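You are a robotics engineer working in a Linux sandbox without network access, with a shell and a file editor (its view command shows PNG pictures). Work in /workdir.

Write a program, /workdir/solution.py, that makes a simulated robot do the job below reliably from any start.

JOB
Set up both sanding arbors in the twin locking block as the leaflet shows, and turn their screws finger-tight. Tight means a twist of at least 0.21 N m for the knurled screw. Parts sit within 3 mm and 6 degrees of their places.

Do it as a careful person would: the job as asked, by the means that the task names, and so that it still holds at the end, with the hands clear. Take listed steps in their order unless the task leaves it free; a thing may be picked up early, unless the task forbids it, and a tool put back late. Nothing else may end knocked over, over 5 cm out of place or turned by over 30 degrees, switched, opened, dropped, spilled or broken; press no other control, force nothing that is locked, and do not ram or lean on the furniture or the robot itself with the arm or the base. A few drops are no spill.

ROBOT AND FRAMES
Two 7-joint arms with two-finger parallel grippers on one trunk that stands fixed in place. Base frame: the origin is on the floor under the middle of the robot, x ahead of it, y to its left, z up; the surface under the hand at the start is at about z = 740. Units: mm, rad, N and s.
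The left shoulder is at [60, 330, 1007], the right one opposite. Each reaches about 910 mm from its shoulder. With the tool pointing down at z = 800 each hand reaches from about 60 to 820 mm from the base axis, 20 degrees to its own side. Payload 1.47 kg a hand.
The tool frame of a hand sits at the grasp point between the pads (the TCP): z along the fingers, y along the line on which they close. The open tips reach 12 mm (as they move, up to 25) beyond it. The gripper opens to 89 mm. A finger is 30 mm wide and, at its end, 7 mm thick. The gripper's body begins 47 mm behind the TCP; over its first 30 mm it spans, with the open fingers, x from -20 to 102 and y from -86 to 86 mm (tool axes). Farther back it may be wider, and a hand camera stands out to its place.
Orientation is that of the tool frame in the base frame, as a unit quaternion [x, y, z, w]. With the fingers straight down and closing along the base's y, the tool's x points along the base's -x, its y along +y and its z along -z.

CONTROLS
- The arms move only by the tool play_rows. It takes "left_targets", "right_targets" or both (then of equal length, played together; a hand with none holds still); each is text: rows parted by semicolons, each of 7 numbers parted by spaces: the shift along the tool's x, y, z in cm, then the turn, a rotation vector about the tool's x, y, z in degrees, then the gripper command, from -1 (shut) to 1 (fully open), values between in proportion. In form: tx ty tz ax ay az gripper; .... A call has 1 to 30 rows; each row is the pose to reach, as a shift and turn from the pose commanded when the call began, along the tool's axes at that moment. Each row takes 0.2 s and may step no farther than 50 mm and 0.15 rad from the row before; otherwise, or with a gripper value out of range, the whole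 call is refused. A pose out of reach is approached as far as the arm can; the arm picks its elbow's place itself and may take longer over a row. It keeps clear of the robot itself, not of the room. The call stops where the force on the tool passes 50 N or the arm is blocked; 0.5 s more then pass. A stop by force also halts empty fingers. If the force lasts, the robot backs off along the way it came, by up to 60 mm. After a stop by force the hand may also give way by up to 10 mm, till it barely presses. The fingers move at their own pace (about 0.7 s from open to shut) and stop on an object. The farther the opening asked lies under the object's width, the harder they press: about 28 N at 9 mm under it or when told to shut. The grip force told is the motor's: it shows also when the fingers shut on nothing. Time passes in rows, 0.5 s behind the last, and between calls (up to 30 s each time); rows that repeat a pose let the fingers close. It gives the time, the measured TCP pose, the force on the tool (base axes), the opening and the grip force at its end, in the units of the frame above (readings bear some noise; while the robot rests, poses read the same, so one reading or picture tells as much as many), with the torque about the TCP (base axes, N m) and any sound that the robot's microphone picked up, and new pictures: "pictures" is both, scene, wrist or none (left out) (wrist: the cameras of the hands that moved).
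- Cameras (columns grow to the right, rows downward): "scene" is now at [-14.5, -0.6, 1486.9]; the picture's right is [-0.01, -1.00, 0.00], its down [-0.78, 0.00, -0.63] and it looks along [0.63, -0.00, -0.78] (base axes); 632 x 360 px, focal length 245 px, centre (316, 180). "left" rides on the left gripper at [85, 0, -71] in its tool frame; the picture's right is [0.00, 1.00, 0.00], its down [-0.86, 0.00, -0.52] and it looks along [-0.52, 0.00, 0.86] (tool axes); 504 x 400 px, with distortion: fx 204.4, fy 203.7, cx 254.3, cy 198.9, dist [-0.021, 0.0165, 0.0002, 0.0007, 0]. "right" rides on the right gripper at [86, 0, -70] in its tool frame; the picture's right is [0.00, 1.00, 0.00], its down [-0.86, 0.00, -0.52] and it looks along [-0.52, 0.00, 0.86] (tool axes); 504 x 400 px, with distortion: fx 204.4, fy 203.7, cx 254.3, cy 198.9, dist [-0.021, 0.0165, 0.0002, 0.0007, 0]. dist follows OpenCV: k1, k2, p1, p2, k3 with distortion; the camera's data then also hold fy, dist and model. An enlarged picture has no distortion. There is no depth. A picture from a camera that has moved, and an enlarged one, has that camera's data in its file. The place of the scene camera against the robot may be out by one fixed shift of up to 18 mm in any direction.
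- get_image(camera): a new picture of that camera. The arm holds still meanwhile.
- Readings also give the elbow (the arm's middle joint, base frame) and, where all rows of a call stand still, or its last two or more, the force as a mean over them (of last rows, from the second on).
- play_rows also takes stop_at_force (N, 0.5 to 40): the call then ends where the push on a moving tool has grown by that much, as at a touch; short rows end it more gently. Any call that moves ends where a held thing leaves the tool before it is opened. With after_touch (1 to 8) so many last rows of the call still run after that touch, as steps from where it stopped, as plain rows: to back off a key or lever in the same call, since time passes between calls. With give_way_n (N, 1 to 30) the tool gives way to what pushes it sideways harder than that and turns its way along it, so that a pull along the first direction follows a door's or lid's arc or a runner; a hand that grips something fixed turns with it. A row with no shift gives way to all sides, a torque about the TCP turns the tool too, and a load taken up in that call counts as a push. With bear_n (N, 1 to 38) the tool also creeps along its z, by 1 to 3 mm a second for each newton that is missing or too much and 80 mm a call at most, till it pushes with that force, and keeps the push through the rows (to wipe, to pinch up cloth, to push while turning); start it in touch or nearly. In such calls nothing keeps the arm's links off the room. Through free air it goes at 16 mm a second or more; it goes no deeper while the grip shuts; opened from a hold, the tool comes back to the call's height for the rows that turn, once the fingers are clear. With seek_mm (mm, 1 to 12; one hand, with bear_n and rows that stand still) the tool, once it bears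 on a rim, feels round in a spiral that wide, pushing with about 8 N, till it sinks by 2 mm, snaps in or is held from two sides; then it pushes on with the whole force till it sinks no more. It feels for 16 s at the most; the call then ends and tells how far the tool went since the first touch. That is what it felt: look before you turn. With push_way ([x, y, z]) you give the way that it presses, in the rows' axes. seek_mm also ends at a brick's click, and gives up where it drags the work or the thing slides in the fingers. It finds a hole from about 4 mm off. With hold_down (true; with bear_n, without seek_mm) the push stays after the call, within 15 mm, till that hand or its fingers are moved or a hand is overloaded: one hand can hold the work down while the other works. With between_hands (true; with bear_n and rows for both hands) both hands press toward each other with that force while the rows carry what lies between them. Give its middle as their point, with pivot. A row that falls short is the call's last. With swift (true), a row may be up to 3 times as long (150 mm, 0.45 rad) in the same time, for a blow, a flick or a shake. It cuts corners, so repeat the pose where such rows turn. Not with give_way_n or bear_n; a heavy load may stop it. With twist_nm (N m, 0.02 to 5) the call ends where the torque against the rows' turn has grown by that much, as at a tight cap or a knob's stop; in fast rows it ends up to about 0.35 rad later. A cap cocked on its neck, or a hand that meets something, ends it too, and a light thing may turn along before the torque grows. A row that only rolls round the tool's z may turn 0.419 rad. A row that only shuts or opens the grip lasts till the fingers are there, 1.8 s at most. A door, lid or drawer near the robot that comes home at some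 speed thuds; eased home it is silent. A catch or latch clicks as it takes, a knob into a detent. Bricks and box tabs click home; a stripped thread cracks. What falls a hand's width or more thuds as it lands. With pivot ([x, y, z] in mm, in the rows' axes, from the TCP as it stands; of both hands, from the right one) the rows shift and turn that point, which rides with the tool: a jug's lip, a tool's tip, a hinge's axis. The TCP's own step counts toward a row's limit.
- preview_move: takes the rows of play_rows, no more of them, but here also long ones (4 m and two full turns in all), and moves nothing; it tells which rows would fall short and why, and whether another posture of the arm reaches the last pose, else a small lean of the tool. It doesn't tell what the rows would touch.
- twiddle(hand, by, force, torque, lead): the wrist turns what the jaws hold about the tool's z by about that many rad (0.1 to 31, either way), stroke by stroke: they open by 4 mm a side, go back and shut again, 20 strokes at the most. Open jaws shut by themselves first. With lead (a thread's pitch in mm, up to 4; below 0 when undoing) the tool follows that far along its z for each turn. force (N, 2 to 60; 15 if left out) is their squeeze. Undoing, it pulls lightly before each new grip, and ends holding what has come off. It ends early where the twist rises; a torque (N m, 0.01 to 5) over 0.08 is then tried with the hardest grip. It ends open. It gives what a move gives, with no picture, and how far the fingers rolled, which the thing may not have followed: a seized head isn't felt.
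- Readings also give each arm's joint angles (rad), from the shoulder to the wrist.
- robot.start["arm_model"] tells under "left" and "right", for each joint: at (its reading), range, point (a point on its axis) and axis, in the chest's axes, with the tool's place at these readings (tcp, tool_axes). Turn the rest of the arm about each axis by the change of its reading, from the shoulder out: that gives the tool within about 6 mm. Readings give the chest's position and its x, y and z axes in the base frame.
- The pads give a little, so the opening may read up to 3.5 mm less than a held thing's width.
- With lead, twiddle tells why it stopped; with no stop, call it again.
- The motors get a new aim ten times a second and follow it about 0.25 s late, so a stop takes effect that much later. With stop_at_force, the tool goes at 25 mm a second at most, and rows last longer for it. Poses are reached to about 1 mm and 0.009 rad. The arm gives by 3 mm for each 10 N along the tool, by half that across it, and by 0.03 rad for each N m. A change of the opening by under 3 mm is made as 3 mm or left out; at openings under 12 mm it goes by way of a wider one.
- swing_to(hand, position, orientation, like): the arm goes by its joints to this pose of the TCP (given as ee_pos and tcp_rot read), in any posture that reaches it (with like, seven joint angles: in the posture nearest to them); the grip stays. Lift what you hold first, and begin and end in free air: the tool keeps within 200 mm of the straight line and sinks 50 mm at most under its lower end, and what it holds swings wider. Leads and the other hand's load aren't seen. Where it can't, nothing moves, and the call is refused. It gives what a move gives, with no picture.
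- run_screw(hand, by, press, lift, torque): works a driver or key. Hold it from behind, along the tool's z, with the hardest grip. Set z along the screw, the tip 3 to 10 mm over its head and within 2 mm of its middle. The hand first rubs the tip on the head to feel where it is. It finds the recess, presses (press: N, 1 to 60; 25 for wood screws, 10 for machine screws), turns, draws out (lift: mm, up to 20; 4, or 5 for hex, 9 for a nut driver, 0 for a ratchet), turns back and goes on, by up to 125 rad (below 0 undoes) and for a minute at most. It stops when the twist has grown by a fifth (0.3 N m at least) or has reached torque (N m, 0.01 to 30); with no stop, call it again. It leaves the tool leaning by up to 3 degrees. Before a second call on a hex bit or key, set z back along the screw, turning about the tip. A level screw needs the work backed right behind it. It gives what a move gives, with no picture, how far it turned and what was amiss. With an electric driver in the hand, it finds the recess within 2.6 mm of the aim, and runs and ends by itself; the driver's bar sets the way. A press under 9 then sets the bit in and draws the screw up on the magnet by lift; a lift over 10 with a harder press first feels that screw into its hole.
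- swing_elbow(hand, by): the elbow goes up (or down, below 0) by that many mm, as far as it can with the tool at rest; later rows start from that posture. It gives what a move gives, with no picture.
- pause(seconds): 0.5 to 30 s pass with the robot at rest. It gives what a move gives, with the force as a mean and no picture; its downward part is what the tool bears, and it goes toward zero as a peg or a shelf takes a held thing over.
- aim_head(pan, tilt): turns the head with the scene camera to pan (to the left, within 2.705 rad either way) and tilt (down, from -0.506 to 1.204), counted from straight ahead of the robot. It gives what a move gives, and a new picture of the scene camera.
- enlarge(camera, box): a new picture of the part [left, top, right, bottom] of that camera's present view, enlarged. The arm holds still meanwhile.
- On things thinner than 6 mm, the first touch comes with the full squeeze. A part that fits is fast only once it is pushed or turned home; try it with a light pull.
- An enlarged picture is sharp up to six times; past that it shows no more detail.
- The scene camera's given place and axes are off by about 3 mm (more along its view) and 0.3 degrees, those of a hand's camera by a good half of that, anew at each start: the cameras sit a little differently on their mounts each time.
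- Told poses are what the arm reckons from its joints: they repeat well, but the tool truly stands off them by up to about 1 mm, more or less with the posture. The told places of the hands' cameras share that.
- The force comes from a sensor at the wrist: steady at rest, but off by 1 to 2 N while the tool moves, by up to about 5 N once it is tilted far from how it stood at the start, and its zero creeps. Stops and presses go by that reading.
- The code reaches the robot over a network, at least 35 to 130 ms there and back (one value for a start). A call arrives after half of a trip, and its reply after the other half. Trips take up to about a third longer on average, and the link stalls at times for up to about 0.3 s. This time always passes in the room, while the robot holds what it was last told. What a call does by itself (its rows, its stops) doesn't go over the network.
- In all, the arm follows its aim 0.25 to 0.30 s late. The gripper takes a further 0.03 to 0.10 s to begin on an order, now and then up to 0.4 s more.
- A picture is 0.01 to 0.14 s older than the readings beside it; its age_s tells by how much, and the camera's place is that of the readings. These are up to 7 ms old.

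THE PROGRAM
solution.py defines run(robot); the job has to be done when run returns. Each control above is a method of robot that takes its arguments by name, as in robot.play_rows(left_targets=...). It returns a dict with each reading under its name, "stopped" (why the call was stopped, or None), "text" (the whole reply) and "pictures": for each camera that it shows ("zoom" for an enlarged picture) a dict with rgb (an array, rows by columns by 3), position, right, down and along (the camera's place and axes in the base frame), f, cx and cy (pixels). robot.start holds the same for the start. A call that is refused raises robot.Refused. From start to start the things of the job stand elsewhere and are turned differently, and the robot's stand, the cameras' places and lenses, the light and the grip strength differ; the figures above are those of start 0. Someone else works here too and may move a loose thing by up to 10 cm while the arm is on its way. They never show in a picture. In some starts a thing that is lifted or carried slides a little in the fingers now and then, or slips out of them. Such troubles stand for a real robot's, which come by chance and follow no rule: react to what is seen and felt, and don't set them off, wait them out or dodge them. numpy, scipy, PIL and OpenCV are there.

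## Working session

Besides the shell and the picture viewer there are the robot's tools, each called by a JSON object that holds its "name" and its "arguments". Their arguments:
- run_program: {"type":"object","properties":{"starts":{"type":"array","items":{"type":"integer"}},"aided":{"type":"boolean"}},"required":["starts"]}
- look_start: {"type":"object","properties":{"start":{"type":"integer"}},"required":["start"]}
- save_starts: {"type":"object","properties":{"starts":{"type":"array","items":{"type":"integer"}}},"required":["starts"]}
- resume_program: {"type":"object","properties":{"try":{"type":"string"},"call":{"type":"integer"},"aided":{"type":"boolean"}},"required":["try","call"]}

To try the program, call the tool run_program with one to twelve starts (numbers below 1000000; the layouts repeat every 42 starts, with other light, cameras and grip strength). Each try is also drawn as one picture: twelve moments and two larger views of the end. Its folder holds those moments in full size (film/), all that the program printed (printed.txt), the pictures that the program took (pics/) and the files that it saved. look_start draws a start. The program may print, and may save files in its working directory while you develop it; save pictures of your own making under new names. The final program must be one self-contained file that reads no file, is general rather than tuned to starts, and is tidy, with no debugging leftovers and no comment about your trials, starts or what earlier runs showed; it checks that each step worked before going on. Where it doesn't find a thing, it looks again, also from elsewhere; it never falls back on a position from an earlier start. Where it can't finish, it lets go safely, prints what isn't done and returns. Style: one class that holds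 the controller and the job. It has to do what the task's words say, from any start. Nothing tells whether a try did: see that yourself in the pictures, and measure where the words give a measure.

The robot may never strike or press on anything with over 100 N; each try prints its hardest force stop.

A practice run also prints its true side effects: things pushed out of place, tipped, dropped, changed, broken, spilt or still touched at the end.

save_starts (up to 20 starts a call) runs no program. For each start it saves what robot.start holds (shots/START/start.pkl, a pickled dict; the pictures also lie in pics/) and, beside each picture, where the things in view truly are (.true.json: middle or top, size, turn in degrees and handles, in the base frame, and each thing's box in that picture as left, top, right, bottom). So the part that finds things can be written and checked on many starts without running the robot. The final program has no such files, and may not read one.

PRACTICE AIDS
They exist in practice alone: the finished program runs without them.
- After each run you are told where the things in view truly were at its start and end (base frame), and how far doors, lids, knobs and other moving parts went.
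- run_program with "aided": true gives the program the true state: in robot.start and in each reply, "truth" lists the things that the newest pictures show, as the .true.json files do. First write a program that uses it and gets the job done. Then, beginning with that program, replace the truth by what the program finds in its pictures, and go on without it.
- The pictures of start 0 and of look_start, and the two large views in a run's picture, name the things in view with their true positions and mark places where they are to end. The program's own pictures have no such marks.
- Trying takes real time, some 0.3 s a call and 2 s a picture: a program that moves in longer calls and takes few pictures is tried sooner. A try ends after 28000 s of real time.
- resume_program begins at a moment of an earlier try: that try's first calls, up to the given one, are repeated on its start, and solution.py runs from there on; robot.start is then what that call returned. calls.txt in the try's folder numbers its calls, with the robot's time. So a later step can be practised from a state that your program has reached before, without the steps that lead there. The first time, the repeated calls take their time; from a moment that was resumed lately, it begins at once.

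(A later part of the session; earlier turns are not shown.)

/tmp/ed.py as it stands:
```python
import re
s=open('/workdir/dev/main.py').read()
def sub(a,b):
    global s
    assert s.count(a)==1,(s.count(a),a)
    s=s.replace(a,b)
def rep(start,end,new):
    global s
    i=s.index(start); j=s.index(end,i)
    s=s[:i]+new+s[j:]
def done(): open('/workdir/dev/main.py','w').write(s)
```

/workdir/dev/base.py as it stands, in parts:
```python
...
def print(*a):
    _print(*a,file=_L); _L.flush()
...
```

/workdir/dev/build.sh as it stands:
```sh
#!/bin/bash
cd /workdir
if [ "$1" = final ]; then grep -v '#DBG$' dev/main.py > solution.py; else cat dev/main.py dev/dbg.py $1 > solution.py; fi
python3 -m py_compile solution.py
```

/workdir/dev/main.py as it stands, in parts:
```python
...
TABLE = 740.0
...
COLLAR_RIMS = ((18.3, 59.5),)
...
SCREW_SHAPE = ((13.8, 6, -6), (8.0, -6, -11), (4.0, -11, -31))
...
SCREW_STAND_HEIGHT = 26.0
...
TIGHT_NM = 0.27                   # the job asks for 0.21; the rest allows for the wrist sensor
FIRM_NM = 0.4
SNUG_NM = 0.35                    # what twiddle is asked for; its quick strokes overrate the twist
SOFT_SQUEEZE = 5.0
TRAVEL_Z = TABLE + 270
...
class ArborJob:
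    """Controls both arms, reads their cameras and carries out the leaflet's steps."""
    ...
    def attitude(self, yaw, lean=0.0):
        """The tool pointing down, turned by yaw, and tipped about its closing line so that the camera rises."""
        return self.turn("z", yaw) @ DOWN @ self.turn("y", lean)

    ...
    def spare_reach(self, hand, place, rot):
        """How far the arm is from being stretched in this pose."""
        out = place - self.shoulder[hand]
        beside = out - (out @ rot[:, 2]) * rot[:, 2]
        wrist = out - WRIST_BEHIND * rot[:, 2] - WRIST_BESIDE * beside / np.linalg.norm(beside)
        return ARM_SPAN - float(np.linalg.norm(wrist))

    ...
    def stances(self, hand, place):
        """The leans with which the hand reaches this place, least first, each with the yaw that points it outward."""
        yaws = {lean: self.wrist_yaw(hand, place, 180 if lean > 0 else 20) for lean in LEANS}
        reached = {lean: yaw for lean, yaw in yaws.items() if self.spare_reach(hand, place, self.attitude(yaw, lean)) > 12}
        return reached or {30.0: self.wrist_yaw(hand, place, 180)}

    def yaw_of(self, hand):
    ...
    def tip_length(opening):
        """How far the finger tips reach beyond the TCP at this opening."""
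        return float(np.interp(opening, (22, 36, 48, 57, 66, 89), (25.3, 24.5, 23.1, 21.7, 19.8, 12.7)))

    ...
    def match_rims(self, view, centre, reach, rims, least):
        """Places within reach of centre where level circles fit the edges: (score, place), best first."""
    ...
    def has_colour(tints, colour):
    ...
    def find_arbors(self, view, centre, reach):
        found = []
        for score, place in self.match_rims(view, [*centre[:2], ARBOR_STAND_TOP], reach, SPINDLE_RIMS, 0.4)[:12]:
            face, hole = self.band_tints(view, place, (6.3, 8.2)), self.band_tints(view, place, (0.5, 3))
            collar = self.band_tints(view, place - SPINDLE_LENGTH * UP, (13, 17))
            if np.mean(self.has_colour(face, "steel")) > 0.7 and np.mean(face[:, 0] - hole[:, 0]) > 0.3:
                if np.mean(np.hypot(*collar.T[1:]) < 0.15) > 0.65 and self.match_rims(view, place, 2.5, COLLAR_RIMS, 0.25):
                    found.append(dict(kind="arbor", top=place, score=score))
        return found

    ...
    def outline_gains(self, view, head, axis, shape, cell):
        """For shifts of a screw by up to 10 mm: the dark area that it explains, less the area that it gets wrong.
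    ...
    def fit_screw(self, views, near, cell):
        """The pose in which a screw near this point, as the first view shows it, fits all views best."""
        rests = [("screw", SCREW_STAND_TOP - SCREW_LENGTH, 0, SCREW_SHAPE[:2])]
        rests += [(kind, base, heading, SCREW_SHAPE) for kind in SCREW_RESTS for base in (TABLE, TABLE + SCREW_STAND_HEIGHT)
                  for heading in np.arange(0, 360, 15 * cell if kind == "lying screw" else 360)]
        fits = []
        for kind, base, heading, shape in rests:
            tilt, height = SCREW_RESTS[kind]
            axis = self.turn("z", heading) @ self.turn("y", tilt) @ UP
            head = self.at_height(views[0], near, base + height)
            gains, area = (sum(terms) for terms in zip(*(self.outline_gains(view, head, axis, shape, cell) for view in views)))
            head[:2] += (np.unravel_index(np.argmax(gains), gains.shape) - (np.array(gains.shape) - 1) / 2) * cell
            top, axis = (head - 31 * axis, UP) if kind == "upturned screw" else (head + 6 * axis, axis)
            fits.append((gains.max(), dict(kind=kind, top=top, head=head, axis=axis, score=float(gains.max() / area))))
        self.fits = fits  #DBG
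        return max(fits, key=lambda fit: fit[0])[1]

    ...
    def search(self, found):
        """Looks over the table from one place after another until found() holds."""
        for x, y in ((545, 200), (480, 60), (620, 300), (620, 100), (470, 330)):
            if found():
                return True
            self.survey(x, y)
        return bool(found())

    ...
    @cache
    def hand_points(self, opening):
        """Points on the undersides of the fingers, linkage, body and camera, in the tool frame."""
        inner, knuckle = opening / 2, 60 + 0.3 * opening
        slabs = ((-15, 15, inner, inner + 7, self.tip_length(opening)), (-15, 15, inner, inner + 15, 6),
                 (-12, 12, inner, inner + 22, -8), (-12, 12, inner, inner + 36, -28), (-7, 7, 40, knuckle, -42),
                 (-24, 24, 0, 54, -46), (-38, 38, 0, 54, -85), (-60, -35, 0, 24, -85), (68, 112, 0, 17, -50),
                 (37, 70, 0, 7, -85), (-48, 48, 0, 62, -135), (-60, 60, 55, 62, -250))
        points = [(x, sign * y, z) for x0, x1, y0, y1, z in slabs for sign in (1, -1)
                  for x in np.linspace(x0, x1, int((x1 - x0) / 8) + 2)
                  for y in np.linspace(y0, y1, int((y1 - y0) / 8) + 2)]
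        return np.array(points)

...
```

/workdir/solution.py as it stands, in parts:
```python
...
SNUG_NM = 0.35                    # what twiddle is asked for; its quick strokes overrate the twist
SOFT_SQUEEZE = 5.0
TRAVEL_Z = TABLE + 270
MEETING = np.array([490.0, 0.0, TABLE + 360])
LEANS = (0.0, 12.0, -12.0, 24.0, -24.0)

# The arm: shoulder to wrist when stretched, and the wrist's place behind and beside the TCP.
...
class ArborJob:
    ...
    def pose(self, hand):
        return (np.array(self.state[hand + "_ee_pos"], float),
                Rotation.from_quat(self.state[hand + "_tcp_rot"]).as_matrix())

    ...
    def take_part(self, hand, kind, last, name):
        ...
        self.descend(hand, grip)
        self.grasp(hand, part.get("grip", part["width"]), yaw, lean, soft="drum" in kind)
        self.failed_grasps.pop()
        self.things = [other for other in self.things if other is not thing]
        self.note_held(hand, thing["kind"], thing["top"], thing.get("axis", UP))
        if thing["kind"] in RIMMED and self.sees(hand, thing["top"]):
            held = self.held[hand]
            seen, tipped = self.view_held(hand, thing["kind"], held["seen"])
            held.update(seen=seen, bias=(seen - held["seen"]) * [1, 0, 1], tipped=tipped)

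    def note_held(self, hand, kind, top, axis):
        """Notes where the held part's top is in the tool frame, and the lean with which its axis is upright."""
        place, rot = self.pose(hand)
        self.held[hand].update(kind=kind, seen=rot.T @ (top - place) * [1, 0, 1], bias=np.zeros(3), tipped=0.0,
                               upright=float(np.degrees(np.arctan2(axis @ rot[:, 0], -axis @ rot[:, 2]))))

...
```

```bash
cd /workdir && cat > /tmp/t2.py <<'EOF'
import glob,re,os,numpy as np,collections
vec=lambda s:np.array([float(x) for x in s.split()])
bias=collections.defaultdict(list); rows=[]
for d in sorted(glob.glob('runs/02[348]_start*')):
    L=open(d+'/log.txt').read().split('\n'); held=[]; kind=None; mv=None
    for l in L:
        if '] grasp' in l: held=[]
        m=re.search(r'held ([a-z ]+) expected \[(.*?)\] seen \[(.*?)\]',l)
        if m: kind=m[1]; held.append(vec(m[3])-vec(m[2]))
        m=re.search(r'moved in hand \[(.*?)\] (\S+)',l)
        if m:
            mv=vec(m[1])
            if len(held)==2: bias[kind].append(held[0])
        m=re.search(r'\] left (-?[\d.]+)',l)
        if m and kind=='washer': rows.append((os.path.basename(d),len(held),mv,float(m[1])))
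        m=re.search(r'\] left after seek (-?[\d.]+)',l)
        if m and kind=='washer': rows[-1]+=(float(m[1]),)
np.set_printoptions(precision=2,suppress=True)
for k,v in bias.items(): print(k,len(v),np.mean(v,0),np.std(v,0))
print(np.percentile([r[3] for r in rows],[0,10,50,90,100]))
for r in rows:
    if r[1]<2 or r[3]>1.0 or len(r)>4: print(r)
EOF
python3 /tmp/t2.py; grep -n -i 'seek' runs/028_start56/calls.txt | cut -c1-400 | tail -3
```

```text
black ring 33 [ 0.25 -0.02 -0.52] [0.46 0.46 0.41]
bearing 33 [ 1.08 -0.02 -0.99] [0.38 0.46 0.32]
silver ring 99 [ 1.04 -0.03 -1.05] [0.39 0.46 0.27]
blue drum 33 [-1.76 -0.02  1.41] [0.58 0.46 0.51]
red drum 33 [-1.58 -0.    1.29] [0.65 0.46 0.57]
green drum 33 [-1.84 -0.02  1.52] [0.61 0.46 0.46]
washer 65 [ 0.88  0.02 -1.15] [0.54 0.48 0.33]
screw 64 [ 0.47 -0.04 -0.7 ] [0.57 0.47 0.34]
[-0.1   0.3   0.6   1.04  2.27]
('023_start4', 2, array([-0.34, -0.03,  0.47]), 1.21)
('024_start44', 2, array([ 0.2 , -0.1 ,  0.69]), 1.2)
('024_start60', 2, array([ 0.25,  0.  , -0.36]), 1.3)
('028_start102', 2, array([ 0.  ,  0.01, -0.08]), 1.1)
('028_start56', 1, array([ 0.55,  0.72, -1.59]), 2.27, 3.27, 3.27)
('028_start56', 1, array([0.44, 0.08, 0.17]), 1.59, 0.59)
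('028_start86', 2, array([-0.3 ,  0.03,  0.39]), 1.4)
```

```bash
cd /workdir && cat > /tmp/t3.py <<'EOF'
import glob,re,os,numpy as np
for d in sorted(glob.glob('runs/02[2348]_start*')):
    L=open(d+'/log.txt').read().split('\n'); step=None; g=None; prev=None
    for l in L:
        m=re.match(r'\[(\d+)\] === STEP (.*)',l)
        if m: step=m[2]
        m=re.match(r'\[(\d+)\]   \. ([lr]) (\[.*?\]) yaw',l)
        if m:
            if 'left the tool' in l: print(os.path.basename(d),step,'dt',int(m[1])-g[0],'from',g[1],'at',m[3],re.search(r'row \d+',l)[0],'thud' in l)
            prev=(int(m[1]),m[3])
        if '] grasp' in l: g=prev
EOF
python3 /tmp/t3.py
```

```text
022_start13 A bearing dt 33 from [442.8, 104.9, 764.5] at [601.4, 47.4, 923.8] row 2 False
022_start13 A silver ring dt 50 from [425.6, 32.9, 766.1] at [599.7, 48.4, 952.1] row 6 False
022_start2 A silver ring dt 2 from [418.1, 22.2, 766.0] at [417.7, 22.7, 840.3] row 5 False
023_start13 A bearing dt 33 from [442.9, 105.0, 764.2] at [599.0, 48.4, 941.9] row 4 False
023_start13 A silver ring dt 29 from [425.1, 33.1, 766.1] at [599.9, 48.9, 951.1] row 6 False
023_start3 A black ring dt 2 from [498.4, -76.0, 765.8] at [498.1, -76.2, 844.9] row 5 False
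024_start43 A silver ring dt 3 from [423.4, 55.4, 765.4] at [421.8, 56.0, 922.9] row 9 True
024_start43 A screw dt 3 from [604.6, -258.4, 794.1] at [604.1, -258.7, 920.5] row 8 False
024_start44 A washer dt 2 from [484.5, 34.8, 766.0] at [484.7, 34.9, 845.0] row 5 False
024_start46 A bearing dt 3 from [437.2, 146.3, 764.2] at [436.1, 145.7, 843.7] row 5 False
024_start46 B silver ring dt 3 from [417.8, -32.9, 766.0] at [416.9, -32.6, 937.8] row 10 True
028_start102 A red drum dt 10 from [523.5, -388.5, 765.6] at [565.0, -256.7, 994.5] row 6 True
028_start56 B washer dt 54 from [581.0, 173.7, 769.9] at [581.0, 173.6, 1009.7] row 20 True
028_start56 B screw dt 10 from [683.6, -272.1, 794.5] at [637.1, -166.3, 993.3] row 23 True
028_start58 A silver ring dt 2 from [495.5, 123.7, 765.9] at [494.6, 123.9, 834.2] row 5 False
028_start93 A bearing dt 2 from [446.4, 147.7, 764.3] at [446.4, 147.4, 870.0] row 7 False
028_start93 A silver ring dt 3 from [449.2, 46.6, 765.6] at [449.7, 45.8, 912.5] row 9 True
028_start93 A screw dt 3 from [695.9, -335.5, 793.9] at [695.6, -336.0, 944.8] row 9 False
```

```bash
cd /workdir && cat > /tmp/e3.py <<'EOF'
exec(open('/tmp/ed.py').read())
sub('''            held.update(seen=seen, bias=(seen - held["seen"]) * [1, 0, 1], tipped=tipped)
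''','''            held.update(seen=seen, bias=held["bias"] + (seen - held["seen"]) * [1, 0, 1], tipped=tipped)
''')
sub('''        """Notes where the held part's top is in the tool frame, and the lean with which its axis is upright."""
        place, rot = self.pose(hand)
        self.held[hand].update(kind=kind, seen=rot.T @ (top - place) * [1, 0, 1], bias=np.zeros(3), tipped=0.0,
''','''        """Notes where the held part's top will be seen in the tool frame, and the lean that stands it upright."""
        place, rot = self.pose(hand)
        bias = SQUEEZED_BIAS if "drum" in kind else HELD_BIAS
        self.held[hand].update(kind=kind, seen=rot.T @ (top - place) * [1, 0, 1] + bias, bias=bias, tipped=0.0,
''')
sub('''SOFT_SQUEEZE = 5.0
''','''SOFT_SQUEEZE = 5.0
# Where a part's rims seem to be in the fingers, from their true place, in the tool frame.
HELD_BIAS = np.array([0.9, 0.0, -1.0])
SQUEEZED_BIAS = np.array([-1.7, 0.0, 1.4])
''')
done()
EOF
python3 /tmp/e3.py && dev/build.sh final && awk 'length>120{print FILENAME":"FNR": "length}' solution.py; python3 -m pyflakes solution.py 2>&1 | head; grep -n 'self.log\|dbg\|DBG\|self.fits' solution.py; grep -n '#' solution.py | grep -v '# ---' | cut -c1-170; python3 - <<'EOF'
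import ast,re
src=open('/workdir/solution.py').read(); t=ast.parse(src)
for n in ast.walk(t):
    if isinstance(n,ast.FunctionDef):
        if len(re.findall(r'\b'+n.name+r'\b',src))<2: print('unused fn',n.name)
        stores={x.id for x in ast.walk(n) if isinstance(x,ast.Name) and isinstance(x.ctx,ast.Store)}|{a.arg for a in n.args.args}
        loads={x.id for x in ast.walk(n) if isinstance(x,ast.Name) and isinstance(x.ctx,ast.Load)}
        if stores-loads-{'_'}: print(n.name,stores-loads-{'_'})
for n in t.body:
    if isinstance(n,ast.Assign):
        for x in ast.walk(n.targets[0]):
            if isinstance(x,ast.Name) and len(re.findall(r'\b'+x.id+r'\b',src))<2: print('unused const',x.id)
print(len(src.split('\n')))
EOF
```

```text
solution.py:167: 123
solution.py:582: 123
solution.py:645: 124
solution.py:652: 127
python3.13: No module named pyflakes
20:# Loose parts. rims: (radius, depth under the top) of the edges that show from above.
21:# band: the radii between which the top has its colour.
38:# Colours as (hue, its tolerance, least saturation) in the plane of log(red/green) and log(blue/green).
41:# The leaflet's steps 3 to 5, in their order.
52:ARBOR_STAND_TOP = TABLE + 181     # top of an arbor that stands in its stand
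53:ARBOR_SEATED_TOP = TABLE + 189    # and of one that is locked in the block
54:ARBOR_GRIP = 26.0                 # how far under its top an arbor is gripped
55:SCREW_STAND_TOP = TABLE + 43      # top of a screw that stands in its stand
57:# The screw as cylinders: radius, and from where to where along its axis, from the middle of its head.
59:# The ways in which a screw comes to rest: the tilt of its axis, and the height of the middle of its head.
63:TIGHT_NM = 0.27                   # the job asks for 0.21; the rest allows for the wrist sensor
65:SNUG_NM = 0.35                    # what twiddle is asked for; its quick strokes overrate the twist
67:# Where a part's rims seem to be in the fingers, from their true place, in the tool frame.
74:# The arm: shoulder to wrist when stretched, and the wrist's place behind and beside the TCP.
unused fn __init__
1390
```

```bash
cd /workdir && ls shots | tr '\n' ' '; python3 - <<'EOF'
import cv2,glob,numpy as np
ims=[]
for s in range(20):
    f=sorted(glob.glob(f'/workdir/shots/{s}/pics/*scene.png'))
    if not f: continue
    im=cv2.imread(f[0])[20:130,250:390]
    im=cv2.resize(im,None,fx=2.4,fy=2.4,interpolation=cv2.INTER_CUBIC); cv2.putText(im,str(s),(3,18),0,.6,(0,0,255),2); ims.append(im)
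while len(ims)%5: ims.append(ims[0]*0)
cv2.imwrite('/tmp/m.png',np.vstack([np.hstack(ims[i:i+5]) for i in range(0,len(ims),5)]))
EOF
```

```text
0 1 10 11 12 13 14 15 16 17 18 19 2 3 4 5 6 7 8 9 
```

View /tmp/m.png

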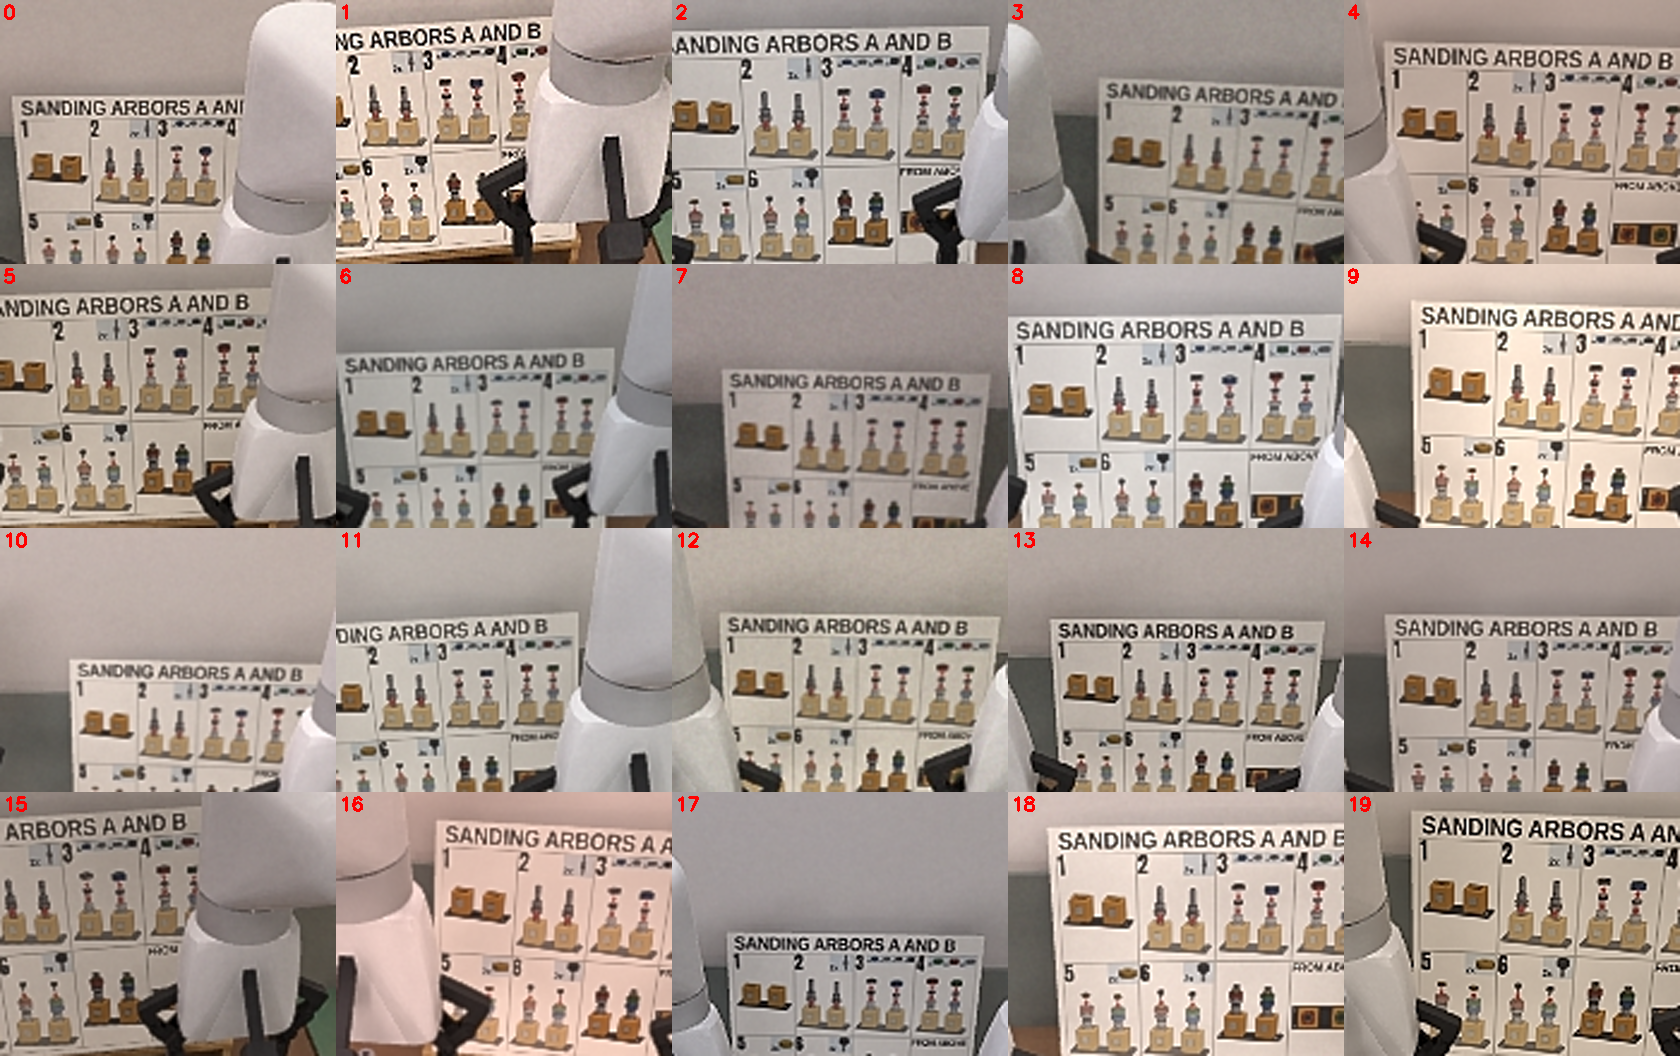

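```bash
cd /workdir && cat > /tmp/e4.py <<'EOF'
exec(open('/tmp/ed.py').read())
sub('''        reached = {lean: yaw for lean, yaw in yaws.items() if self.spare_reach(hand, place, self.attitude(yaw, lean)) > 12}
''','''        reached = {lean: yaw for lean, yaw in yaws.items()
                   if self.spare_reach(hand, place, self.attitude(yaw, lean)) > 12}
''')
sub('''            if np.mean(self.has_colour(face, "steel")) > 0.7 and np.mean(face[:, 0] - hole[:, 0]) > 0.3:
                if np.mean(np.hypot(*collar.T[1:]) < 0.15) > 0.65 and self.match_rims(view, place, 2.5, COLLAR_RIMS, 0.25):
                    found.append(dict(kind="arbor", top=place, score=score))
''','''            if (np.mean(self.has_colour(face, "steel")) > 0.7 and np.mean(face[:, 0] - hole[:, 0]) > 0.3
                    and np.mean(np.hypot(*collar.T[1:]) < 0.15) > 0.65
                    and self.match_rims(view, place, 2.5, COLLAR_RIMS, 0.25)):
                found.append(dict(kind="arbor", top=place, score=score))
''')
sub('''        rests += [(kind, base, heading, SCREW_SHAPE) for kind in SCREW_RESTS for base in (TABLE, TABLE + SCREW_STAND_HEIGHT)
''','''        rests += [(kind, base, heading, SCREW_SHAPE)
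                  for kind in SCREW_RESTS for base in (TABLE, TABLE + SCREW_STAND_HEIGHT)
''')
sub('''            gains, area = (sum(terms) for terms in zip(*(self.outline_gains(view, head, axis, shape, cell) for view in views)))
''','''            gains, area = map(sum, zip(*(self.outline_gains(view, head, axis, shape, cell) for view in views)))
''')
sub('''    @cache
    def hand_points(self, opening):''','''    @classmethod
    @cache
    def hand_points(cls, opening):''')
sub('''inner + 7, self.tip_length(opening)), (-15''','''inner + 7, cls.tip_length(opening)), (-15''')
sub('''FIRM_NM = 0.4
SNUG_NM = 0.35                    # what twiddle is asked for; its quick strokes overrate the twist
''','''FIRM_NM = 0.4                     # about the most that the fingers can pass on
SNUG_NM = 0.35                    # where the quick strokes end and the slow, measured ones begin
''')
done()
EOF
python3 /tmp/e4.py && dev/build.sh final && awk 'length>120{print FILENAME":"FNR": "length}' solution.py; dev/build.sh && python3 - <<'EOF'
import sys; sys.path.insert(0,'/workdir/dev')
from main import *
print(ArborJob.hand_points(50).shape)
EOF
```

```text
(940, 3)
```

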